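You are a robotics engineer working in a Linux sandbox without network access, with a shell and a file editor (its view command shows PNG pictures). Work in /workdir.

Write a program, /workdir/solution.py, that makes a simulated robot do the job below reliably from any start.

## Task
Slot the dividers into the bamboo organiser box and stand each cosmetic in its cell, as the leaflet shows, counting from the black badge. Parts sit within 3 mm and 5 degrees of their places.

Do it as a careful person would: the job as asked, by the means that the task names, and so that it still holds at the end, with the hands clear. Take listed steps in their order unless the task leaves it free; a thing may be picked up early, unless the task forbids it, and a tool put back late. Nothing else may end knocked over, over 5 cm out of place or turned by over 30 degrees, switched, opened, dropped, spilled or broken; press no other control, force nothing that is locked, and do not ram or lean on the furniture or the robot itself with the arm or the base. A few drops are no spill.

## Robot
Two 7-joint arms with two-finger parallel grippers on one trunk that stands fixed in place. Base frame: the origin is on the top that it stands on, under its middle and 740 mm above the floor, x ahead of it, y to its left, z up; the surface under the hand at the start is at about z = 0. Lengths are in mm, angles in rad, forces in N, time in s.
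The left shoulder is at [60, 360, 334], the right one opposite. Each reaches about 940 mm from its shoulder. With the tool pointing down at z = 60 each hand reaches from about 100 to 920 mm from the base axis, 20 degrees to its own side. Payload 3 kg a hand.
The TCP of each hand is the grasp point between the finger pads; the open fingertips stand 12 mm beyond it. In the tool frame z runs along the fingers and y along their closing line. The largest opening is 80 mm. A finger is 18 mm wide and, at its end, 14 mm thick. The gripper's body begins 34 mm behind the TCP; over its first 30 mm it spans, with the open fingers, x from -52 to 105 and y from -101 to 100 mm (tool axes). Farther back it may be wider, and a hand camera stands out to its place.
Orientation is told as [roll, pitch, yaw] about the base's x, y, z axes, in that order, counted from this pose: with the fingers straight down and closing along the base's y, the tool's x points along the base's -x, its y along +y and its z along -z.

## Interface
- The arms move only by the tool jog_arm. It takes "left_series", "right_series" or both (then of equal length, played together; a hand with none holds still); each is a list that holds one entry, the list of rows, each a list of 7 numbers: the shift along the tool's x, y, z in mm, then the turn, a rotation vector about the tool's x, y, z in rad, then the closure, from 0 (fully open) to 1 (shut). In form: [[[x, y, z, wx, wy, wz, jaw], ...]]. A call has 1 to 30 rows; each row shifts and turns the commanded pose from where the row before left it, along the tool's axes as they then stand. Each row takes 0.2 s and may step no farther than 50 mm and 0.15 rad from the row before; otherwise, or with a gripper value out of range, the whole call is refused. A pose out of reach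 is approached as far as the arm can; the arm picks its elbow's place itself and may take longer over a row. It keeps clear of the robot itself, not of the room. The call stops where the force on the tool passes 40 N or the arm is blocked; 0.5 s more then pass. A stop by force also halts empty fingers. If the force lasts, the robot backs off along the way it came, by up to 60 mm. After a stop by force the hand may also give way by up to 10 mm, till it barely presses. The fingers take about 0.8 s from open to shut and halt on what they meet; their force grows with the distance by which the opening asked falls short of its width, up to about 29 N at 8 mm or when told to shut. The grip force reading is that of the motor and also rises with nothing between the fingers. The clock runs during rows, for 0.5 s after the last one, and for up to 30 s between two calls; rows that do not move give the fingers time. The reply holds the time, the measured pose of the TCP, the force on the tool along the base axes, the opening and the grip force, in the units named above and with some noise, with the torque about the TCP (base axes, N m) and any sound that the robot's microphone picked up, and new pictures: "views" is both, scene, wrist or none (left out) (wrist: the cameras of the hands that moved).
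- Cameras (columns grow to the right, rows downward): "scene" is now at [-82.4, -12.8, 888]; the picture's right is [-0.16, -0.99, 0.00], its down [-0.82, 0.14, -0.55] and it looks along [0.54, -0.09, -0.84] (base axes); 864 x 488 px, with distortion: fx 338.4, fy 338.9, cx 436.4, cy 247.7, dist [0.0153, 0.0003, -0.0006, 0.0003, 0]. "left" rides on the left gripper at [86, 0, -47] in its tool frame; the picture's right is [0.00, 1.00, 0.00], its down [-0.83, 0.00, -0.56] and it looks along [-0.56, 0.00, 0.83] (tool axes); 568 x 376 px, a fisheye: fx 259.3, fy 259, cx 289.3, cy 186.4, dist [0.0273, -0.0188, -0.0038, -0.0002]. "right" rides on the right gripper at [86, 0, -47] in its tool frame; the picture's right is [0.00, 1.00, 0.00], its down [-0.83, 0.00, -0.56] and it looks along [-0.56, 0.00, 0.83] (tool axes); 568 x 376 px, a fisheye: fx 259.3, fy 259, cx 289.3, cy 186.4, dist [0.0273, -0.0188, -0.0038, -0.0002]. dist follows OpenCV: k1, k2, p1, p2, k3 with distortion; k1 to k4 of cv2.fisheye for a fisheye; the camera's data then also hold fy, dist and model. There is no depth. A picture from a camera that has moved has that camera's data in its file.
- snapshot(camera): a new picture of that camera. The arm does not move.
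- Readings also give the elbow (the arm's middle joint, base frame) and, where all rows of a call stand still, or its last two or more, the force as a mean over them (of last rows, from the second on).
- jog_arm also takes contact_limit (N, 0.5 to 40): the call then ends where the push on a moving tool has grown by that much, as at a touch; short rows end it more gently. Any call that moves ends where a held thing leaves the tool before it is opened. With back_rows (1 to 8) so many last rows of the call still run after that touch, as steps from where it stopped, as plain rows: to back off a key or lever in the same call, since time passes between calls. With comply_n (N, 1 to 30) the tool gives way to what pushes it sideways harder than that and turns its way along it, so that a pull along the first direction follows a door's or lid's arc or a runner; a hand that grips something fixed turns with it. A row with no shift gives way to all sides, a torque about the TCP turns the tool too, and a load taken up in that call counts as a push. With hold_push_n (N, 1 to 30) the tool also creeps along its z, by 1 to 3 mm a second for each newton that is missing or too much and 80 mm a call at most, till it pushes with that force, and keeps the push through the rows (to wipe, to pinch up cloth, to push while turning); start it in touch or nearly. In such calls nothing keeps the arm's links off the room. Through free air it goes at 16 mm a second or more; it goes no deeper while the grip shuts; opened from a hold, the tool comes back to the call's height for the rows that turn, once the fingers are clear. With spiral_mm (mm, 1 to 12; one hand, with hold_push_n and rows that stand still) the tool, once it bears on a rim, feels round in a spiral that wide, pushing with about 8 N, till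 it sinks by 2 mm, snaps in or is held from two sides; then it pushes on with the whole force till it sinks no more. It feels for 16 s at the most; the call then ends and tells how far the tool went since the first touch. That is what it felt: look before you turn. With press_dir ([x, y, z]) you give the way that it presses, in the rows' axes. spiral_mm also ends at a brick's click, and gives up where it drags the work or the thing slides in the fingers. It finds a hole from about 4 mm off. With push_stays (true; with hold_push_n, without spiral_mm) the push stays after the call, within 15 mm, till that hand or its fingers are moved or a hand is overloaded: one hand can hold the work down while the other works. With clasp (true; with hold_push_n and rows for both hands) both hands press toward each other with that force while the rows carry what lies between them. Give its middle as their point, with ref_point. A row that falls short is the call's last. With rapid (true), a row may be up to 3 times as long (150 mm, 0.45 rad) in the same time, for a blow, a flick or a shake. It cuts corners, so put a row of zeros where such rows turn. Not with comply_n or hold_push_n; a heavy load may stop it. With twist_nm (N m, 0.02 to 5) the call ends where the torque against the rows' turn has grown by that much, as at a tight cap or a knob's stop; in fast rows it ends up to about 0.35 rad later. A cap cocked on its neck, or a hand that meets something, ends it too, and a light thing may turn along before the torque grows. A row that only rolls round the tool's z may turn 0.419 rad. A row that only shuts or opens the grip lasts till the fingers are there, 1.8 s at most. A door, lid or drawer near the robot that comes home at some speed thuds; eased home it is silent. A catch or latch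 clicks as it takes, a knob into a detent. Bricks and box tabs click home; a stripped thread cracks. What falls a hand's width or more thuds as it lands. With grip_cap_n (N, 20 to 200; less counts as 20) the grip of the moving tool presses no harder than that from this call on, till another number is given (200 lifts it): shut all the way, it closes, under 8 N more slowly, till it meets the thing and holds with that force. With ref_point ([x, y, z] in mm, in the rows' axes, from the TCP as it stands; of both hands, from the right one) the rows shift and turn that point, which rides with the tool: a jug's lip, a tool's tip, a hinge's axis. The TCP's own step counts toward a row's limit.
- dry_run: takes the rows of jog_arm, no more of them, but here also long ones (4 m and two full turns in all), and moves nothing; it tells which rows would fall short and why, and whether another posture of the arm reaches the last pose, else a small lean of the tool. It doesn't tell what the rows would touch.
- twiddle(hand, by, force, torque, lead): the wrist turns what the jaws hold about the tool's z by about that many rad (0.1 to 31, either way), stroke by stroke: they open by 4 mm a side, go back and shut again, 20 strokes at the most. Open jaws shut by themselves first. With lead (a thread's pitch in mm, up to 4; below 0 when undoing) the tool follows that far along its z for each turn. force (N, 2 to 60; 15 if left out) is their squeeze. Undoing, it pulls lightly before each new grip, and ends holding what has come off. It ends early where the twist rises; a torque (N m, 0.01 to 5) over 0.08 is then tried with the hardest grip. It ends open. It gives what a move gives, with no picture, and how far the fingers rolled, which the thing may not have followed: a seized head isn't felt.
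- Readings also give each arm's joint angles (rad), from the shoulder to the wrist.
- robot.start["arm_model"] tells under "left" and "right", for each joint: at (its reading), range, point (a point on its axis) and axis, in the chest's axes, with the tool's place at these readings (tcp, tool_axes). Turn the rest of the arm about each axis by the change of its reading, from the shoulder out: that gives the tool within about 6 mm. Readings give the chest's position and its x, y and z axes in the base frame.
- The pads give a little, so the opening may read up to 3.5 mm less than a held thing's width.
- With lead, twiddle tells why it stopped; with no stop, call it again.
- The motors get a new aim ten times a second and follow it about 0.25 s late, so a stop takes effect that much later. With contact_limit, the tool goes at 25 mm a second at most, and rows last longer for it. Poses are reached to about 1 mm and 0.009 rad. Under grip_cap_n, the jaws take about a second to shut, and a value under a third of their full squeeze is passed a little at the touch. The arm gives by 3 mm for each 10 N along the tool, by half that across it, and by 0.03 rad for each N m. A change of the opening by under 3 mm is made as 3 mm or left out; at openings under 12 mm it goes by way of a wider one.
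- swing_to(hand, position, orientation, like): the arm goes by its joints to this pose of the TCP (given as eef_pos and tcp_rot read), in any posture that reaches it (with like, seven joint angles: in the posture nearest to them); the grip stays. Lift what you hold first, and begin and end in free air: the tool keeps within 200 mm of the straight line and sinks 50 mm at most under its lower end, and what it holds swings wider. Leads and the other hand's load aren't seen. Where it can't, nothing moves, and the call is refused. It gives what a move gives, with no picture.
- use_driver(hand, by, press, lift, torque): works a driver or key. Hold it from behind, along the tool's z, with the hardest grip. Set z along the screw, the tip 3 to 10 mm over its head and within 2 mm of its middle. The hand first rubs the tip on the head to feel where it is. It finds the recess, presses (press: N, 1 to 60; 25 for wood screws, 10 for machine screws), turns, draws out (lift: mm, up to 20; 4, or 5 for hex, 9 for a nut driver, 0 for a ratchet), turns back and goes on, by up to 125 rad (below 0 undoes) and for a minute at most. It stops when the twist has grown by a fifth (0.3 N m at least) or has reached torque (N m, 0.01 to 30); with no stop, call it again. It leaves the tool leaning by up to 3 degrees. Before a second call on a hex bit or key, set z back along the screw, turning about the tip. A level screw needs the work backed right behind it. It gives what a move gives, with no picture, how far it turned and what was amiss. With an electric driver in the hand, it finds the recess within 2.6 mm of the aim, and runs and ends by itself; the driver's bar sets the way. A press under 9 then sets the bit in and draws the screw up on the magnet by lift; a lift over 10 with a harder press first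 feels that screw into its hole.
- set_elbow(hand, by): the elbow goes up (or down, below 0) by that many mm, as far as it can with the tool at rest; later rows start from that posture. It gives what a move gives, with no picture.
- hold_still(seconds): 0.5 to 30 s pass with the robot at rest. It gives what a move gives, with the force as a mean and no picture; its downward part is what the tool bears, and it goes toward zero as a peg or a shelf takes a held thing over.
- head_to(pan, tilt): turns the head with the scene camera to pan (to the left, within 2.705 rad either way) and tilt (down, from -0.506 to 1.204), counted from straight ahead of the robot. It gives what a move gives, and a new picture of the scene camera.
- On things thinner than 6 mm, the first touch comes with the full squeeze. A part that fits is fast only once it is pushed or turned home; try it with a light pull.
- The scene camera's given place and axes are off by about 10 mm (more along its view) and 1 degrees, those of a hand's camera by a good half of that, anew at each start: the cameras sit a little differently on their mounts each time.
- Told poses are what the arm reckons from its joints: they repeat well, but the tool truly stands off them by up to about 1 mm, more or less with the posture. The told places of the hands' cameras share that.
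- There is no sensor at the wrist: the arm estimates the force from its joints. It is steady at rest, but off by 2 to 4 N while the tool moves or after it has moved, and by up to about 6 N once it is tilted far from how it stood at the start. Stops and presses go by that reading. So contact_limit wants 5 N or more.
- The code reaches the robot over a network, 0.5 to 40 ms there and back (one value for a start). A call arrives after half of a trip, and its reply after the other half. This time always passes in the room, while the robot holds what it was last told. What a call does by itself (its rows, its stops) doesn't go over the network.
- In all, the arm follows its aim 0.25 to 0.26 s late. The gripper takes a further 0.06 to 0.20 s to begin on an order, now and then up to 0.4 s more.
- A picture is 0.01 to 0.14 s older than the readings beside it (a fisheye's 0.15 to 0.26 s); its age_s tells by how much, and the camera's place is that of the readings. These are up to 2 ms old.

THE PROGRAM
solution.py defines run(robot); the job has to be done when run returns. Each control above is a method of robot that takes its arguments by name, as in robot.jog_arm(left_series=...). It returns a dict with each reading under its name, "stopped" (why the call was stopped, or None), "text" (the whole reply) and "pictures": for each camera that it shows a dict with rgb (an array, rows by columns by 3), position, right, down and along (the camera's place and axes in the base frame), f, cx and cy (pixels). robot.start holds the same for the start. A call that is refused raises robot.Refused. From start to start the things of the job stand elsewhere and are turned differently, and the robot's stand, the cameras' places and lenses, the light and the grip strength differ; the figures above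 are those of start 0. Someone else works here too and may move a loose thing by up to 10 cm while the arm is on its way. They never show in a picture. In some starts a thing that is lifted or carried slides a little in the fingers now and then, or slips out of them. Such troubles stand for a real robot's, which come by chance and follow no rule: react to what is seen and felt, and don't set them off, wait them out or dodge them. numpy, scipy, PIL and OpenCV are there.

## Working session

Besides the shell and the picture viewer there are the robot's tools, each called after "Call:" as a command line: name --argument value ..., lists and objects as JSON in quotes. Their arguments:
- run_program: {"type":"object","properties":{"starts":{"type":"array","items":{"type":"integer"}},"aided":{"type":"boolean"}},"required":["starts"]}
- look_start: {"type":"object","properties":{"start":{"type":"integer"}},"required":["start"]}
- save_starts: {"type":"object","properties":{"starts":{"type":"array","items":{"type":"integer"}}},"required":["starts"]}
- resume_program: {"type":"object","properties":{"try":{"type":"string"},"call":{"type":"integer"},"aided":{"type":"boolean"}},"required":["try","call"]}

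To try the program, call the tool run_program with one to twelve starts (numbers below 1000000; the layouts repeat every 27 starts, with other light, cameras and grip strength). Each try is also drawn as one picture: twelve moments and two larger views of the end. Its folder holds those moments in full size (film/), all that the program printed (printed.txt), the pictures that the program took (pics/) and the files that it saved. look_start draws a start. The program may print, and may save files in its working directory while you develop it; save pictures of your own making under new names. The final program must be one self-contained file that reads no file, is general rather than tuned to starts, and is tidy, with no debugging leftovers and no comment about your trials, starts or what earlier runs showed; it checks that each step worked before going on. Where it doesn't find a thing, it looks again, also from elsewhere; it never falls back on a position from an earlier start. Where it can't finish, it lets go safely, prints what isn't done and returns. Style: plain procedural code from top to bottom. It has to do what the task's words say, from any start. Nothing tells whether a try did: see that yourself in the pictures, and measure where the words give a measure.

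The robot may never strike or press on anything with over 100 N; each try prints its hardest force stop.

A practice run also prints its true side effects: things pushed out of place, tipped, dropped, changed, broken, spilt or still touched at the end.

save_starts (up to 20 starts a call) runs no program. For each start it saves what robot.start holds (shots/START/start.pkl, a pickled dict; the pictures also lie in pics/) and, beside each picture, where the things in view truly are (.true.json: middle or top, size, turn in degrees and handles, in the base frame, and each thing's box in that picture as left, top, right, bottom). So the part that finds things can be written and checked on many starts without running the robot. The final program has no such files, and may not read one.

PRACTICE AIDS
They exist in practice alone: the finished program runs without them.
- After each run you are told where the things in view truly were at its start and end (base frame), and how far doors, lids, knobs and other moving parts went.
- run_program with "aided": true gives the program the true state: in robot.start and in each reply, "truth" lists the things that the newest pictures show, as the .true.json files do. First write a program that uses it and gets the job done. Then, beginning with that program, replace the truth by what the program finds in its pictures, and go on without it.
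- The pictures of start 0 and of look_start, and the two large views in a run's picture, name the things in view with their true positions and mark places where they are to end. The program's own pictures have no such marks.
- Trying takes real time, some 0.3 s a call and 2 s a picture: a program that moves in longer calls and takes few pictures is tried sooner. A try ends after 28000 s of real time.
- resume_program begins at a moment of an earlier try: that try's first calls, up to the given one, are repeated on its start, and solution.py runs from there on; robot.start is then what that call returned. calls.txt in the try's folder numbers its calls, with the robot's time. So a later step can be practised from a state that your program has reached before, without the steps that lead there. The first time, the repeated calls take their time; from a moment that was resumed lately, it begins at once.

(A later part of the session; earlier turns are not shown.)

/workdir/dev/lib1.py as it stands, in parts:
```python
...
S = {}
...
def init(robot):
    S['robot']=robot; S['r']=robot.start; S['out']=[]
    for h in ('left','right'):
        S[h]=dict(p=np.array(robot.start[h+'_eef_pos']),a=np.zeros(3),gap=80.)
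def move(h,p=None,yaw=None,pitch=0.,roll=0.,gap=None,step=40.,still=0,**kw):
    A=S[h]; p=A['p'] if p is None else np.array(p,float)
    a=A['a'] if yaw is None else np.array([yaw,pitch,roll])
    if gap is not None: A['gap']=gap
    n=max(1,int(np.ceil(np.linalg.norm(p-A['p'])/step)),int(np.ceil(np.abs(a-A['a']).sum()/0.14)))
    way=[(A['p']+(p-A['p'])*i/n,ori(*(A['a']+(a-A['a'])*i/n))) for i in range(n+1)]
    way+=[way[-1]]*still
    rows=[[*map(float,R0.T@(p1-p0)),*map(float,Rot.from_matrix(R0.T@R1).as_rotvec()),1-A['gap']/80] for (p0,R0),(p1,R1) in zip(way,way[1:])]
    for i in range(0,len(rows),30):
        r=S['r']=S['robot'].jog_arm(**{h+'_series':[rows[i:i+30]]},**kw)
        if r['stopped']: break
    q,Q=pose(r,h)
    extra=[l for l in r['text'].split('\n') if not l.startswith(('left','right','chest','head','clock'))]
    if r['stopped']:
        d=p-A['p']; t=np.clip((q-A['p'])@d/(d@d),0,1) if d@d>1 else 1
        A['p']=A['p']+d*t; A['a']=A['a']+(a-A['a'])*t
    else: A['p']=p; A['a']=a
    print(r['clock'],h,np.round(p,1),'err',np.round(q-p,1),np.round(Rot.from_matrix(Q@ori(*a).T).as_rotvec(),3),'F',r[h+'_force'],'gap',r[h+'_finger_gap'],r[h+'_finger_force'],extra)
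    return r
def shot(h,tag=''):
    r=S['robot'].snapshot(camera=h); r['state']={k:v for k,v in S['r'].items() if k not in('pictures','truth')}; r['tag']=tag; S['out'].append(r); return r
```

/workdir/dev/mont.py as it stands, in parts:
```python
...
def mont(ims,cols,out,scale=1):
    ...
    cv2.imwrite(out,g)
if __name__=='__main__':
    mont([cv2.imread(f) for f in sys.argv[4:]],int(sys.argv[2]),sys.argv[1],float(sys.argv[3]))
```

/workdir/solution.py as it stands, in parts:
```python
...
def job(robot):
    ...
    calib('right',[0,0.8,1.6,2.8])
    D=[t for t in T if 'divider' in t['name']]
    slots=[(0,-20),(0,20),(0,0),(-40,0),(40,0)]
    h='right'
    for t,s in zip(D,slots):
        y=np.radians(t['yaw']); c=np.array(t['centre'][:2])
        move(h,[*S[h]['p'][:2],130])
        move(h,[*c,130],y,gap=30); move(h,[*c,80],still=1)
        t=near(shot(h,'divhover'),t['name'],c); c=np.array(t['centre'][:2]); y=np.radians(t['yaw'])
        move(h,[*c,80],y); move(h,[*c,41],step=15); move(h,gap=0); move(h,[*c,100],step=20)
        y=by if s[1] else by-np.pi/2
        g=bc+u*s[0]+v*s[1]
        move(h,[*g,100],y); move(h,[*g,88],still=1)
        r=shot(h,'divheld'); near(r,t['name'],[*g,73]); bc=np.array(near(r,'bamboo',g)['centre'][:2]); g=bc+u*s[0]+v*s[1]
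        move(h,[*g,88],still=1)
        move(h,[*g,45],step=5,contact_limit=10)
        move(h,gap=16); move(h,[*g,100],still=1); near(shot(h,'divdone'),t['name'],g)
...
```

View /workdir/runs/006_start3/film.png

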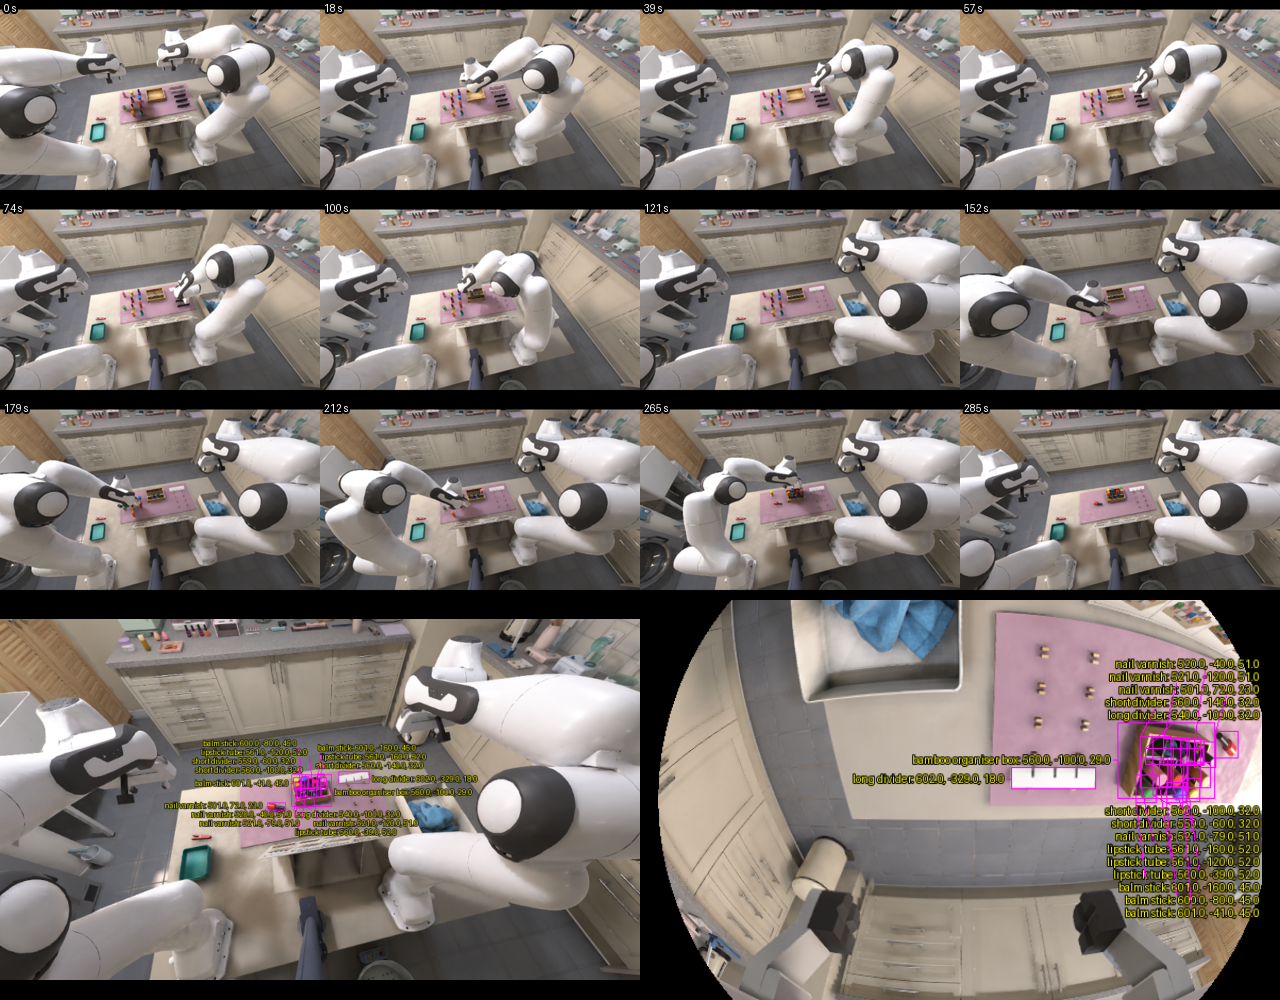

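```bash
cd /workdir; cat > dev/v0.py <<'E'
import numpy as np, cv2, pickle
from scipy.spatial.transform import Rotation as Rot
from scipy.optimize import least_squares
from scipy.ndimage import map_coordinates
DOWN = np.diag([-1.0, 1.0, -1.0])
def mkview(r,fix=np.zeros(7)):
    h=list(r['pictures'])[0]; p=r['pictures'][h]
    A=np.stack([p['right'],p['down'],p['along']],1); A=Rot.from_matrix(A).as_matrix()
    v=dict(p); v['hand']=h; v['A0']=A; v['r']=r
    v['img']=cv2.GaussianBlur(p['rgb'].astype(np.float32),(0,0),0.6)
    return fixed(v,fix)
def fixed(v,fix):
    v=dict(v); v['o']=v['position']+v['A0']@fix[:3]; v['A']=v['A0']@Rot.from_rotvec(fix[3:6]).as_matrix(); v['s']=1+(fix[6] if len(fix)>6 else 0); v['dc']=fix[7:9] if len(fix)>7 else np.zeros(2); return v
def project(v,P):
    c=(P-v['o'])@v['A']; x,y,z=c[...,0],c[...,1],c[...,2]; r=np.hypot(x,y)+1e-9; k=v['dist']
    if v['model']=='fisheye':
        t=np.arctan2(r,z); t2=t*t; g=t*(1+t2*(k[0]+t2*(k[1]+t2*(k[2]+t2*k[3]))))/r
    else:
        r2=(r/z)**2; g=(1+r2*(k[0]+r2*k[1]))/z
    g=g*v['s']
    return np.stack([v['cx']+v['f']*g*x,v['cy']+v['fy']*g*y],-1)+v['dc']
def sample(img,uv):
    s=uv.shape[:-1]; uv=uv.reshape(-1,s[-1],2).astype(np.float32)
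    return cv2.remap(img,uv[...,0],uv[...,1],cv2.INTER_CUBIC).reshape(s+img.shape[2:])
def rect(a,b,z,step=4):
    P=[];T=[]
    for s in(-1,1):
        for x in np.arange(-a+4,a-3,step): P.append([x,s*b,z]);T.append([1,0,0])
        for y in np.arange(-b+4,b-3,step): P.append([s*a,y,z]);T.append([0,1,0])
    return np.array(P,float),np.array(T,float)
def plane(v,o,ex,ey,w,h,res):
    X,Y=np.meshgrid(np.arange(-w/2,w/2,res),np.arange(-h/2,h/2,res))
    P=np.array(o)+X[...,None]*np.array(ex)+Y[...,None]*np.array(ey)
    return np.clip(sample(v['rgb'].astype(np.float32),project(v,P)),0,255).astype(np.uint8)[...,::-1].copy()
def search(v,P,T,reach):
    uv=project(v,P); t=project(v,P+T*0.5)-uv; t/=np.linalg.norm(t,axis=1)[:,None]; n=t[:,::-1]*[1,-1]
    s=np.arange(-reach,reach+.01,0.25)
    I=sum(sample(v['img'],uv[:,None]+k*t[:,None]+s[None,:,None]*n[:,None]) for k in(-1,0,1))/3
    g=np.linalg.norm(I[:,4:]-I[:,:-4],axis=2); i=g.argmax(1)
    ok=(g.max(1)>8)&(i>0)&(i<g.shape[1]-1)&(uv[:,1]>3)&(uv[:,1]<250)&(np.hypot(uv[:,0]-v['cx'],uv[:,1]-v['cy'])<265)
    return uv+s[i+2,None]*n,n,ok
E
cat > dev/cal0.py <<'E'
import sys; sys.path.insert(0,'dev')
from v0 import *
res={}
for s in (0,2,3,10):
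  out=pickle.load(open(f'runs/006_start{s}/out.pkl','rb'))
  for h in('right','left'):
    V=[mkview(r) for r in out if r['tag'] in('calib','divdone') and h in r['pictures']]
    P1,T1=rect(84,64,0);P2,T2=rect(78,58,0)
    N=np.vstack([np.sign(P1)*(1-np.abs(T1)),np.sign(P2)*(1-np.abs(T2))]); T=np.vstack([T1,T2]); P=np.vstack([P1,P2]); inner=np.arange(len(P))>=len(P1)
    def world(x):
        R=Rot.from_euler('z',np.pi/2+x[3]).as_matrix()
        return (P+N*np.where(inner,x[5],x[4])[:,None])@R.T+[560+x[0],-100+x[1],50+x[2]],T@R.T
    for free in (0,1):
      x=np.zeros(15) if not free else x
      for reach in (14,10,6,4,3,2,2,2) if not free else (2,2):
        W,TW=world(x); M=[search(fixed(v,x[6:]),W,TW,reach) for v in V]
        def f(x):
            W,_=world(x)
            return np.concatenate([(((project(fixed(v,x[6:]),W)-q)*n).sum(1))[ok] for v,(q,n,ok) in zip(V,M)]+[x[4:6]*(1000 if reach>2 else .1),x[12:]*(1e5 if not free else 0.1)])
        o=least_squares(f,x,loss='soft_l1',f_scale=reach/8,x_scale='jac'); x=o.x
      print(s,h,len(V),np.round(x[:6],2),np.round(x[6:9],2),np.round(np.degrees(x[9:12]),2),np.round(x[12:],4),'mad',np.round(np.median(np.abs(o.fun)),3))
      if not free: res[s,h]=x[6:12]
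pickle.dump(res,open('dev/cal.pkl','wb'))
E
python3 dev/cal0.py
```

```text
0 right 9 [-0.11  0.07  0.02 -0.   -0.25  0.14] [ 2.53  1.44 -1.41] [ 0.06 -0.48  0.04] [-0. -0. -0.] mad 0.249
0 right 9 [-0.11  0.07  0.01 -0.   -0.25  0.15] [ 2.54  1.27 -0.92] [ 0.14 -0.96 -0.  ] [-0.0031 -2.1714 -0.6027] mad 0.248
0 left 4 [ -1.79   2.47 -14.25   0.08   0.29   0.68] [ -4.44 -22.48   4.87] [-2.47  1.23 -3.66] [-0. -0. -0.] mad 0.376
0 left 4 [ -1.93   2.84 -16.04   0.08   1.36   1.68] [ -3.99 -25.89   5.34] [ 0.11  0.57 -3.9 ] [-6.20000e-03 -1.94840e+00 -1.49242e+01] mad 0.27
2 right 9 [-0.16  0.6   0.65 -0.   -0.51 -0.16] [ 5.73 -4.28  3.19] [ 0.45 -0.57 -0.03] [-0.  0.  0.] mad 0.251
2 right 9 [-0.17  0.62  0.73 -0.   -0.55 -0.19] [ 5.75 -4.27  3.46] [ 0.34 -0.29 -0.01] [-0.0018  1.3035  0.4164] mad 0.252
2 left 4 [  1.97   0.45 -14.25   0.02  -0.09   0.15] [-8.3  -3.81 -1.  ] [-0.53  1.03 -0.96] [-0. -0. -0.] mad 0.253
2 left 4 [  2.4    0.5  -15.58   0.02   0.72   0.82] [-10.13  -2.47   3.53] [-1.01 -0.2  -0.82] [-0.0248 -7.5165  3.391 ] mad 0.245
3 right 9 [-0.72  0.51  4.24  0.   -0.81 -0.3 ] [ 0.61 -5.63  4.11] [-2.73 -0.59  0.04] [ 0.  0. -0.] mad 0.458
3 right 9 [-0.69  0.39  4.5   0.   -0.96 -0.35] [ 0.64 -4.92  2.46] [-1.92  1.13  0.24] [ 0.0118  8.0601 -2.504 ] mad 0.394
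3 left 4 [ -2.73  -2.22 -11.55   0.05   0.82   1.  ] [-10.8   -2.83  10.89] [-0.78  2.57 -2.63] [-0. -0. -0.] mad 0.272
3 left 4 [ -2.26  -1.88 -12.58   0.04   1.87   1.95] [-10.66  -0.8   19.43] [-0.85  1.1  -2.49] [-0.047  -6.6569  2.1534] mad 0.239
10 right 9 [-0.74  2.07 -4.8   0.04  0.21  0.61] [ 1.82 -8.35  7.66] [-2.92  1.17 -2.31] [ 0.  0. -0.] mad 0.375
10 right 9 [-0.88  2.01 -5.13  0.04  0.04  0.47] [ 2.48 -8.47  7.1 ] [-2.06  4.08 -1.91] [ 7.80000e-03  1.44181e+01 -3.42610e+00] mad 0.344
10 left 4 [-1.75  2.78 -7.28  0.05 -2.52 -1.82] [-9.38 -4.98  3.11] [ 0.31  2.26 -2.4 ] [ 0. -0. -0.] mad 0.268
10 left 4 [-1.96  2.59 -6.81  0.06 -2.82 -2.09] [-9.47 -7.14  0.26] [ 1.75  1.09 -2.76] [ 0.0169 -5.219  -9.3164] mad 0.259
```

```bash
cd /workdir; cat > dev/t.py <<'E'
import sys; sys.path.insert(0,'dev')
from v0 import *; from mont import mont
ims=[]
for s in (2,3,10,7):
  out=pickle.load(open(f'runs/006_start{s}/out.pkl','rb'))
  g=lambda t,i:list([r for r in out if r['tag']==t][i]['pictures'].values())[0]['rgb'][...,::-1]
  ims+=[g('calib',0),g('calib',6),g('cosheld',8)]
mont(ims,3,'dev/m.png')
E
python3 dev/t.py
```

```text
(no output)
```

View /workdir/dev/m.png

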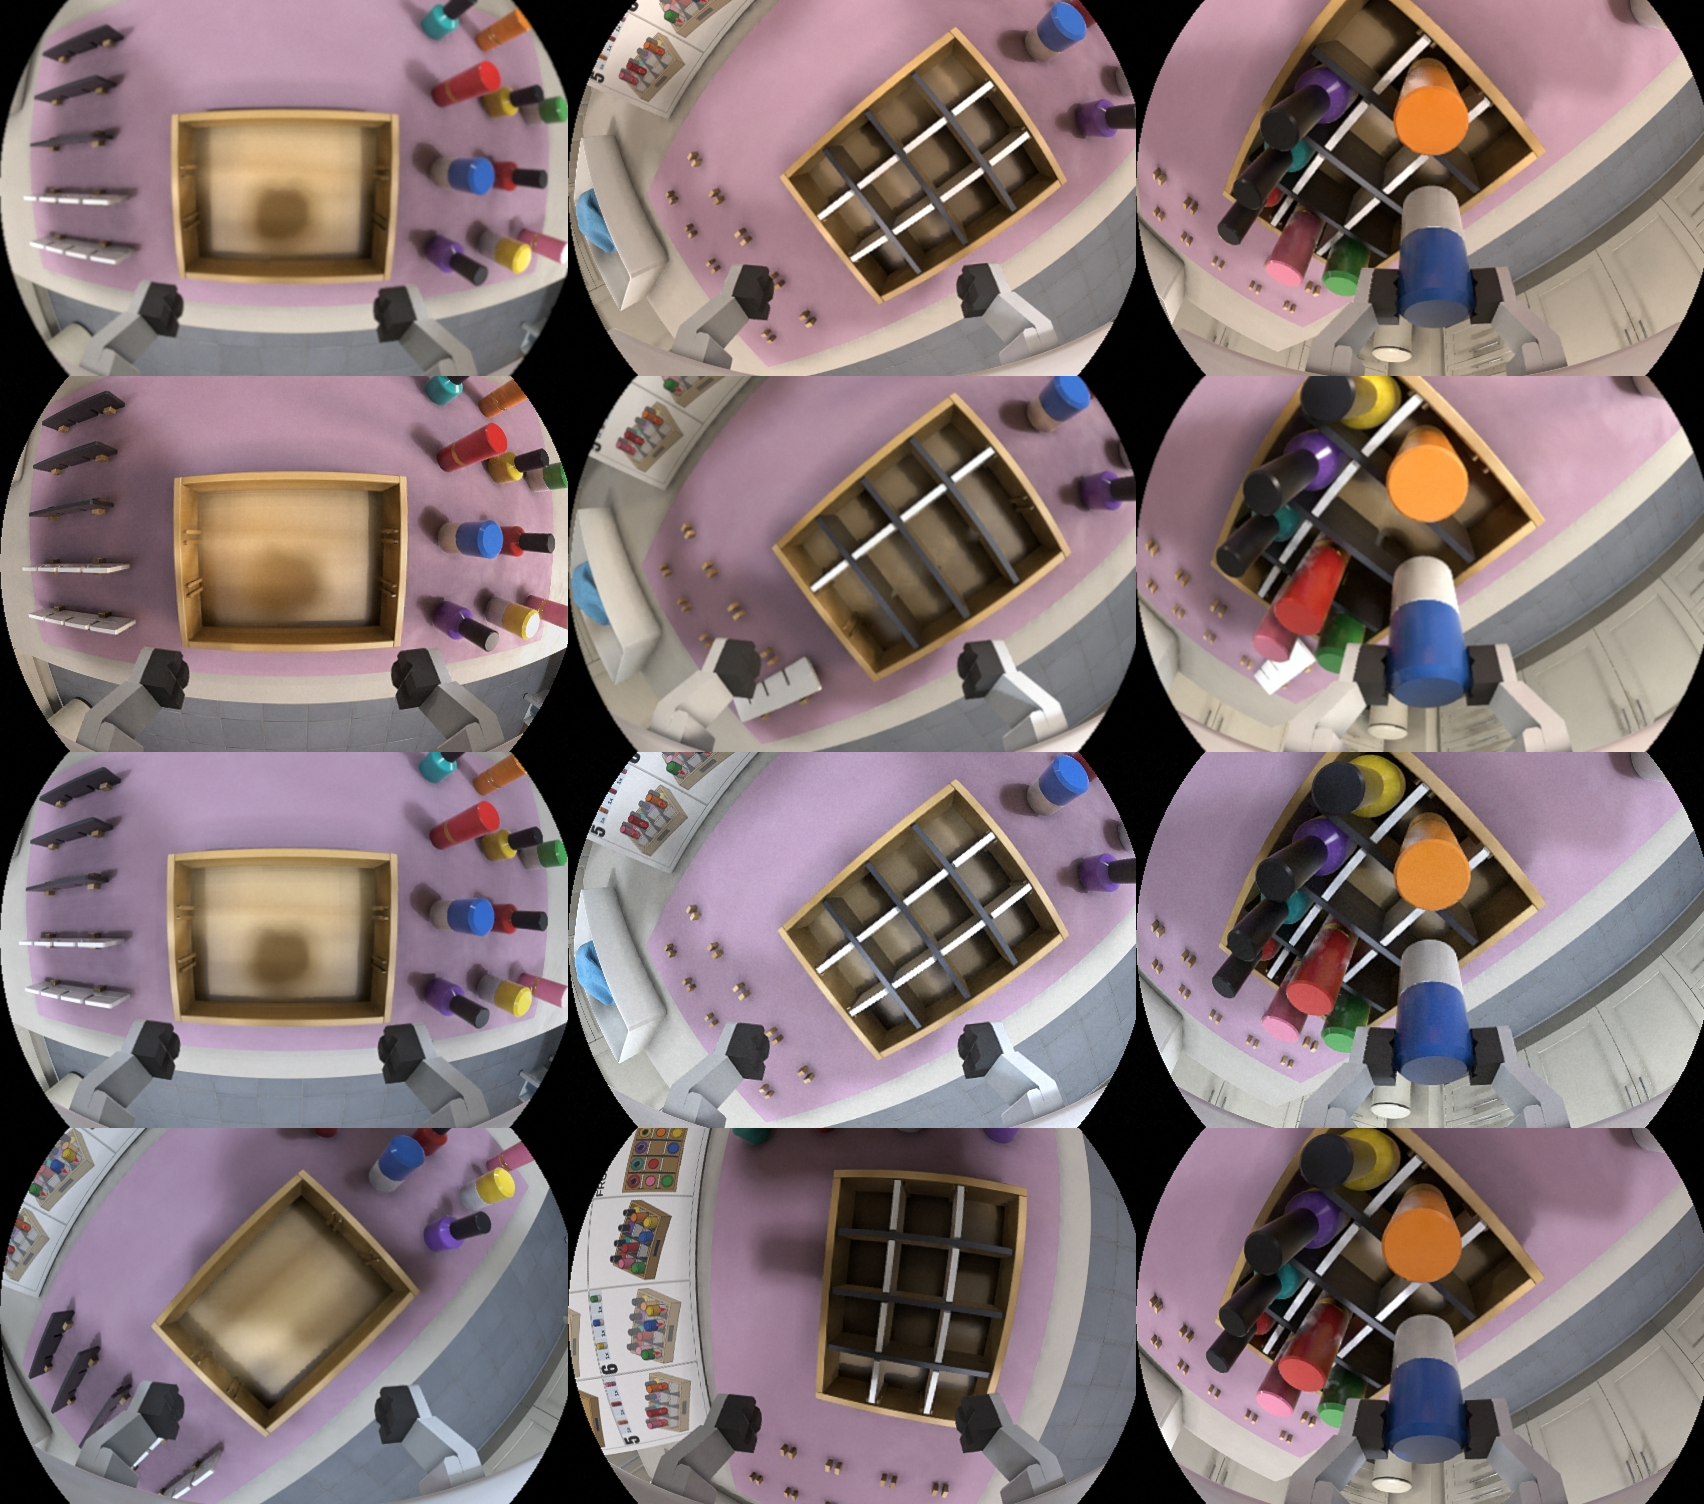

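```bash
cd /workdir; cat > dev/cal0.py <<'E'
import sys; sys.path.insert(0,'dev')
from v0 import *
P1,T1=rect(84,64,0);P2,T2=rect(78,58,0)
N=np.vstack([np.sign(P1)*(1-np.abs(T1)),-np.sign(P2)*(1-np.abs(T2))]); T=np.vstack([T1,T2]); P=np.vstack([P1,P2])
def edges(v,c,R,reach):
    W=P@R.T+c; ray=W-v['o']; d=np.linalg.norm(ray,axis=1); m=np.cross(T@R.T,ray); m/=np.linalg.norm(m,axis=1)[:,None]; m*=np.sign((m*(N@R.T)).sum(1))[:,None]
    px=d/v['f']; s=np.arange(-reach-1,reach+1.01,0.25)
    uv=project(v,W[:,None]+(s[None]*px[:,None])[...,None]*m[:,None]); I=sample(v['img'],uv)
    L=I[...,1]-I[...,2]
    g=(L[:,:-8]-L[:,8:]) if reach>2 else np.linalg.norm(I[:,:-8]-I[:,8:],axis=2)
    i=g.argmax(1); u=uv[:,len(s)//2]
    ok=(g.max(1)>6)&(i>0)&(i<g.shape[1]-1)&(u[:,1]>3)&(u[:,1]<250)&(np.hypot(u[:,0]-v['cx'],u[:,1]-v['cy'])<265)
    return W[ok],m[ok],(s[i+4]*px)[ok],px[ok]
def calib(V,c,yaw):
    fix=np.zeros(6); c=np.array(c,float)
    for reach in (20,14,10,6,4,3,2,2,2):
        R=Rot.from_euler('z',yaw).as_matrix(); J=[];b=[]
        for v in V:
            v=fixed(v,fix); W,m,s,px=edges(v,c,R,reach)
            J.append(np.hstack([m,np.cross(W-c,m)[:,2:],-m@v['A'],-np.cross(W-v['o'],m)@v['A']])/px[:,None]); b.append(s/px)
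        J=np.vstack(J);b=np.concatenate(b); x=np.zeros(10)
        pr=np.array([0,0,0,0,.3,.3,.3,150,150,150])*reach
        for k in range(8):
            w=1/np.sqrt(1+((b-J@x)/(reach/5))**2)
            x=np.linalg.lstsq(np.vstack([J*w[:,None],np.diag(pr)]),np.r_[b*w,-pr*np.r_[0,0,0,0,fix]],rcond=None)[0]
        c+=x[:3];yaw+=x[3];fix+=x[4:]
    return fix,c,yaw,np.median(np.abs(b-J@x))
if __name__=='__main__':
  res={}
  for s in (0,2,3,10,1,7):
    out=pickle.load(open(f'runs/006_start{s}/out.pkl','rb'))
    b=[t for t in out[0]['truth'] if 'box' in t['name']][0]
    for h in('right','left'):
      V=[mkview(r) for r in out if r['tag'] in('calib',) and h in r['pictures']]
      fix,c,yaw,mad=calib(V,[*b['centre'][:2],50],np.radians(b['yaw']))
      print(s,h,np.round(c,2),np.round(np.degrees(yaw),2),np.round(fix[:3],2),np.round(np.degrees(fix[3:]),2),round(mad,3)); res[s,h]=fix
  pickle.dump(res,open('dev/cal.pkl','wb'))
E
python3 dev/cal0.py
cat > dev/t.py <<'E'
import sys; sys.path.insert(0,'dev')
from v0 import *; from mont import mont
cal=pickle.load(open('dev/cal.pkl','rb'))
out=pickle.load(open('runs/005_start0/out.pkl','rb'))
L=[r for r in out if 'left' in r['pictures']]
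def grid(im,w,h,res,oy=0):
    for x in range(-int(w/2)//10*10+10,int(w/2),10):
        u=int((x+w/2)/res); im[::4,u]=(0,0,255) if x%50==0 else (255,0,0); cv2.putText(im,str(x),(u-10,12),0,0.33,(0,0,255)) if x%20==0 else 0
    for y in range(-int(h/2)//10*10+10,int(h/2),10):
        u=int((y+h/2)/res); im[u,::4]=(0,0,255) if (y+oy)%50==0 else (255,0,0); cv2.putText(im,str(y+oy),(0,u),0,0.33,(0,0,255))
    return im
def tool(r):
    s=r['state']; return np.array(s['right_eef_pos']),Rot.from_euler('xyz',s['right_tcp_rot']).as_matrix()@DOWN
p,R=tool(L[1]); a=grid(plane(mkview(L[1],cal[0,'left']),p+R[:,2]*-20,R[:,0],R[:,2],240,140,0.25),240,140,.25,-20)
p,R=tool(L[3]); b=grid(plane(mkview(L[3],cal[0,'left']),p+R[:,2]*-20-R[:,0]*9,R[:,1],R[:,2],160,140,0.25),160,140,.25,-20)
cv2.imwrite('dev/m.png',np.hstack([a,b]))
E
python3 dev/t.py
```

```text
0 right [ 559.8  -100.06   49.72] 90.07 [ 1.57  1.38 -1.33] [ 0.07 -0.15  0.03] 0.249
0 left [559.76 -99.61  49.12] 89.89 [-1.37 -8.24 -0.53] [ 0.11 -0.28  0.13] 0.262
2 right [559.87 -99.27  50.  ] 89.67 [ 4.36 -4.47  3.  ] [ 0.39 -0.21  0.13] 0.247
2 left [560.38 -99.99  49.89] 89.81 [-5.4   0.21 -4.33] [-0.21  0.22  0.15] 0.258
3 right [559.47 -99.84  50.4 ] 89.98 [-0.24  1.26  8.8 ] [-0.3  -0.26  0.14] 0.257
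3 left [ 559.71 -100.37   49.6 ] 89.89 [-2.56  2.83  4.18] [-0.1   0.07 -0.24] 0.247
10 right [560.35 -99.72  49.35] 89.92 [3.28 1.41 7.25] [-0.31  0.27 -0.16] 0.253
10 left [ 560.32 -100.02   49.24] 90.17 [-3.49 -0.54 -0.25] [ 0.56 -0.24 -0.18] 0.481
1 right [466.61 -27.57  50.22] 135.22 [-2.31 -3.39 -5.29] [-0.49  0.32 -0.02] 0.245
1 left [466.78 -27.46  49.74] 135.01 [-3.13  3.82 -2.55] [-0.04  0.13 -0.03] 0.253
7 right [466.86 -27.91  49.82] 135.17 [2.78 5.58 1.33] [-0.32  0.16 -0.29] 0.256
7 left [467.33 -28.18  49.86] 135.27 [-1.87  1.46  2.5 ] [ 0.04 -0.05  0.1 ] 0.253
```

View /workdir/dev/m.png

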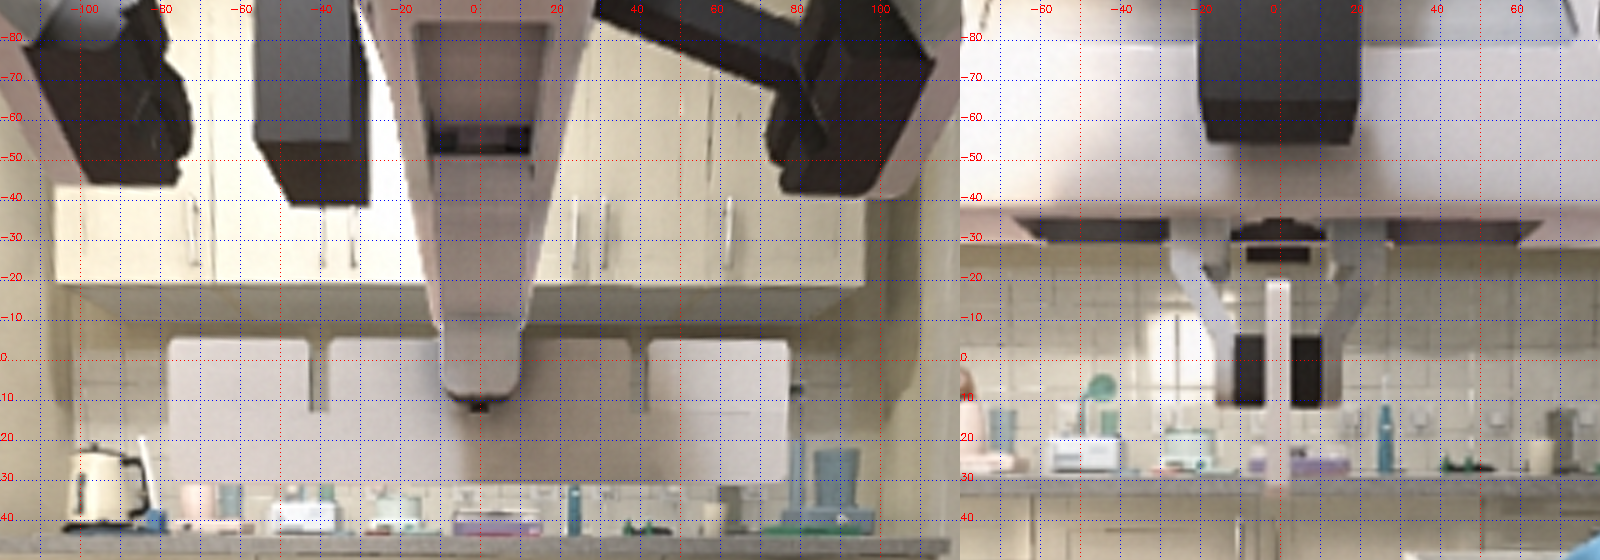

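```bash
cd /workdir; cat > dev/t.py <<'E'
import sys; sys.path.insert(0,'dev')
from v0 import *; from mont import mont
cal=pickle.load(open('dev/cal.pkl','rb'))
def grid(im,w,h,res,oy=0,sg=1):
    for x in range(-int(w/2)//10*10+10,int(w/2),10):
        u=int((x+w/2)/res); im[::4,u]=(0,0,255) if x%50==0 else (255,0,0); cv2.putText(im,str(x),(u-10,12),0,0.33,(0,0,0)) if x%20==0 else 0
    for y in range(-int(h/2)//10*10+10,int(h/2),10):
        u=int((y+h/2)/res); im[u,::4]=(0,0,255) if (sg*y+oy)%50==0 else (255,0,0); cv2.putText(im,str(sg*y+oy),(0,u),0,0.33,(0,0,0))
    return im
o4=pickle.load(open('runs/004_start0/out.pkl','rb'))
ims=[]
for i,c in((3,(615,50)),(3,(540,50)),(9,(390,120)),(9,(390,50))):
    v=mkview(o4[i],cal[0,'right']); d=np.array([*c,0])-v['o']; d[2]=0; d/=np.linalg.norm(d)
    ims.append(grid(plane(v,[*c,48],[d[1],-d[0],0],[0,0,-1],50,110,.2),50,110,.2,40,-1))
out=pickle.load(open('runs/005_start0/out.pkl','rb'))
v=mkview(o4[6],cal[0,'right']); a=grid(plane(v,[452,-330,28],[0,1,0],[0,0,-1],130,55,.2),130,55,.2,20,-1)
v=mkview(out[5],cal[0,'left']); b=grid(plane(v,[560,-178,28],[1,0,0],[0,0,-1],130,55,.2),130,55,.2,20,-1)
top=np.hstack(ims+[np.vstack([a,b])])
s=out[5]['state']; p,R=np.array(s['right_eef_pos']),Rot.from_euler('xyz',s['right_tcp_rot']).as_matrix()@DOWN
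c=grid(plane(v,p+R[:,2]*-70,R[:,0],R[:,2],260,200,0.4),260,200,.4,-70)
v=mkview(o4[4],cal[0,'right']); d=grid(plane(v,[624,-100,28],[0,1,0],[0,0,-1],180,60,.3),180,60,.3,20,-1)
o6=pickle.load(open('runs/006_start0/out.pkl','rb'))
v=mkview([r for r in o6 if r['tag']=='divhover'][2],cal[0,'right']); e=grid(plane(v,[565,-330,8],[0,1,0],[1,0,0],180,90,.3),180,90,.3)
bot=np.hstack([c,np.vstack([d,e])]); 
mont([top,bot],1,'dev/m.png')
E
python3 dev/t.py
```

```text
(no output)
```

View /workdir/dev/m.png

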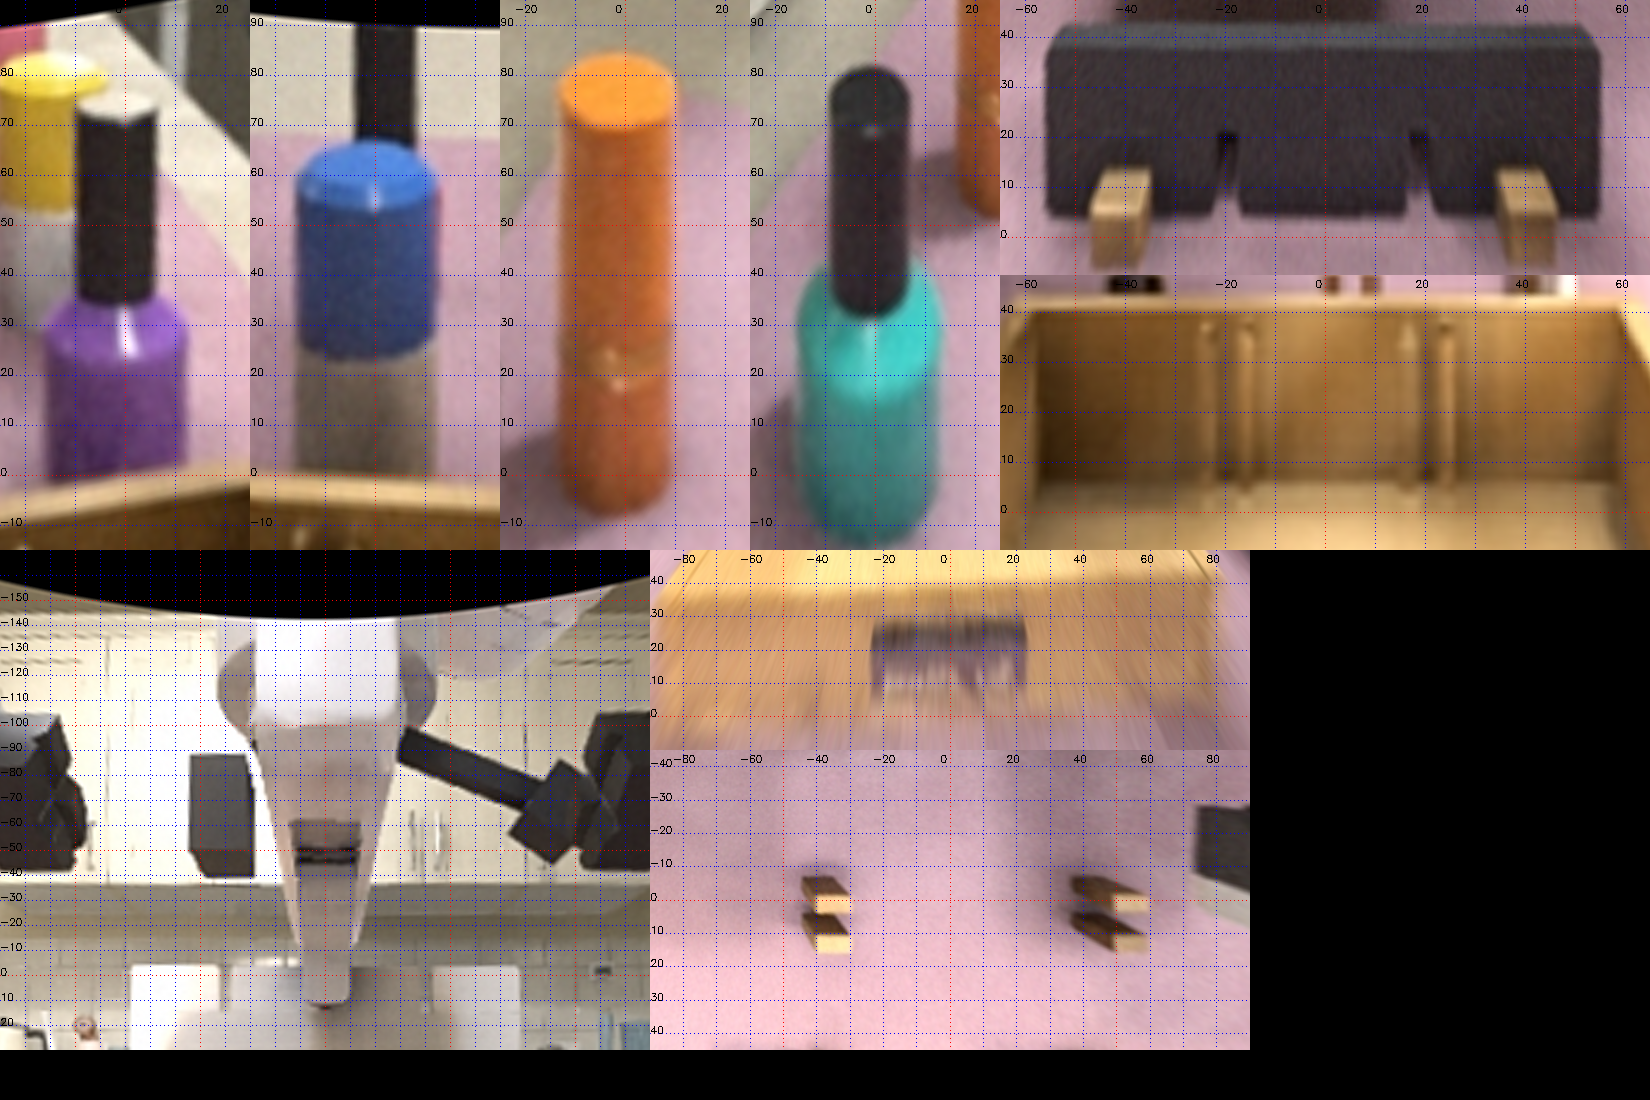

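```bash
cd /workdir; sed -i "s/^    print(r\['clock'\]/    log(r['clock']/" dev/lib1.py; cat >> dev/lib1.py <<'E'
def log(*a):
    with open('log.txt','a') as f: print(*a,file=f)
E
cat dev/lib1.py > solution.py; cat >> solution.py <<'E'
def run(robot):
    init(robot)
    try: job(robot)
    finally: pickle.dump(S['out'], open('out.pkl', 'wb'))
def tr(tag):
    r=shot('right',tag)
    return [(t['name'][:2],t['centre'],t['yaw'],t['tilt']) for t in r['truth'] if abs(t['centre'][1]+100)<90]
def job(robot):
    h='right'
    r=robot.dry_run(right_series=[[[0,0,50,0,0,0,0],[-600,0,0,0,0,0,0],[600,0,0,0,0,3.0,0]]]); log(r)
    r=robot.dry_run(right_series=[[[0,0,50,0,0,0,0],[0,0,0,0,0,-3.3,0]]]); log(r)
    r=robot.dry_run(right_series=[[[0,0,50,0,0,0,0],[-50,500,0,0,0,0,0]]]); log(r)
    move('left',[450,420,330])
    for c,g,y,offs in (((620,-330),(580,-100),np.pi/2,[(0,1),(0,2),(0,3),(0,-1),(0,-2),(0,-3),(1,0),(2,0),(3,0),(-2,0),(-3,0),(0,0)]),((565,-330),(540,-100),np.pi/2,[(0,0)]),((505,-330),(560,-100),0,[(1,0),(2,0),(3,0),(-1,0),(-2,0),(-3,0),(0,1),(0,2),(0,3),(0,-2),(0,-3),(0,0)])):
        move(h,[*c,130],np.pi/2,gap=30); move(h,[*c,41],step=15); move(h,gap=0); shot(h,'gripped'); move(h,[*c,100],step=20)
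        move(h,[*g,100],y)
        for o in offs:
            q=np.add(g,o)
            move(h,[*q,88],still=1); a=S['r']['right_eef_pos']
            r=move(h,[*q,45],step=3,contact_limit=7)
            log('  RES',o,a,r['right_eef_pos'],r['right_force'],r['right_wrist_torque'],tr('ins'))
            if o!=(0,0): move(h,[*q,88],step=10)
        move(h,gap=16); move(h,[*g,100],still=1)
    move(h,[560,-215,100],0,gap=0); move(h,[560,-215,52]); r=move(h,[560,-190,52],step=2,contact_limit=12); log('  RES push',r['right_eef_pos'],r['right_force'],tr('push'))
    move(h,[560,-215,52]); move(h,[500,-300,250],gap=40)
    move('left',[480,150,230],-np.pi/2,-np.pi/4,gap=50)
    move('right',[480,-100,170],np.pi/2,-np.pi/4)
    move('left',[480,-100+70,170+70]); move('left',[480,-100+28,170+28],step=5,contact_limit=8,still=1); shot('scene','pass'); shot('left','pass'); shot('right','pass'); log(S['r']['text'])
    move('left',[480,0,270]); move('left',[480,250,300]); move('right',[480,-200,250],0)
    for ya,yb,dx in ((0,-np.pi,37),(np.pi,0,-37)):
        move('right',[480,-200,250],ya); move('left',[480,250,300],yb)
        move('right',[480-dx,-100,170],ya,0,np.pi/4*np.cos(ya)); move('left',[480+dx,0,260],yb,0,-np.pi/4*np.cos(yb))
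        move('left',[480+dx,-100+17,170+3.5],step=5,contact_limit=8,still=1); shot('scene','pass'); shot('left','pass'); shot('right','pass'); log(S['r']['text'])
        move('left',[480+dx,0,260]); move('left',[480,250,300],yb); move('right',[480,-200,250],ya)
E
```

```text
(no output)
```

Call:
run_program --starts '[0]' --aided true

```text
start 0: the program ran to its end; ended at 209 s after 163 calls; force stops 0; side effects: none; picture: runs/007_start0/film.png
truly, at the start (base frame, mm): bamboo organiser box middle [560.0, -100.0, 29.0], turned 90.0 degrees; long divider middle [620.0, -330.0, 26.0], turned 90.0 degrees; long divider middle [565.0, -330.0, 26.0], turned 90.0 degrees; short divider middle [505.0, -330.0, 26.0], turned 90.0 degrees; short divider middle [450.0, -330.0, 26.0], turned 90.0 degrees; short divider middle [395.0, -330.0, 26.0], turned 90.0 degrees; nail varnish middle [540.0, 120.0, 45.0], turned 90.0 degrees; nail varnish middle [390.0, 50.0, 45.0], turned 90.0 degrees; nail varnish middle [615.0, 50.0, 45.0], turned 90.0 degrees; nail varnish middle [465.0, 120.0, 45.0], turned 90.0 degrees; lipstick tube middle [615.0, 190.0, 46.0], turned 90.0 degrees; lipstick tube middle [465.0, 50.0, 46.0], turned 90.0 degrees; lipstick tube middle [390.0, 120.0, 46.0], turned 90.0 degrees; balm stick middle [465.0, 190.0, 39.0], turned 90.0 degrees; balm stick middle [540.0, 50.0, 39.0], turned 90.0 degrees; balm stick middle [615.0, 120.0, 39.0], turned 90.0 degrees
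truly, at the end (base frame, mm): bamboo organiser box middle [558.0, -95.0, 29.0], turned 90.0 degrees; long divider middle [580.0, -90.0, 50.0], turned 87.0 degrees; long divider middle [539.0, -94.0, 32.0], turned 90.0 degrees; short divider middle [557.0, -94.0, 59.0], turned 0.0 degrees; short divider middle [450.0, -330.0, 26.0], turned 90.0 degrees; short divider middle [395.0, -330.0, 26.0], turned 90.0 degrees; nail varnish middle [540.0, 120.0, 45.0], turned 90.0 degrees; nail varnish middle [390.0, 50.0, 45.0], turned 90.0 degrees; nail varnish middle [615.0, 50.0, 45.0], turned 90.0 degrees; nail varnish middle [465.0, 120.0, 45.0], turned 90.0 degrees; lipstick tube middle [615.0, 190.0, 46.0], turned 90.0 degrees; lipstick tube middle [465.0, 50.0, 46.0], turned 90.0 degrees; lipstick tube middle [390.0, 120.0, 46.0], turned 90.0 degrees; balm stick middle [465.0, 190.0, 39.0], turned 90.0 degrees; balm stick middle [540.0, 50.0, 39.0], turned 90.0 degrees; balm stick middle [615.0, 120.0, 39.0], turned 90.0 degrees
```

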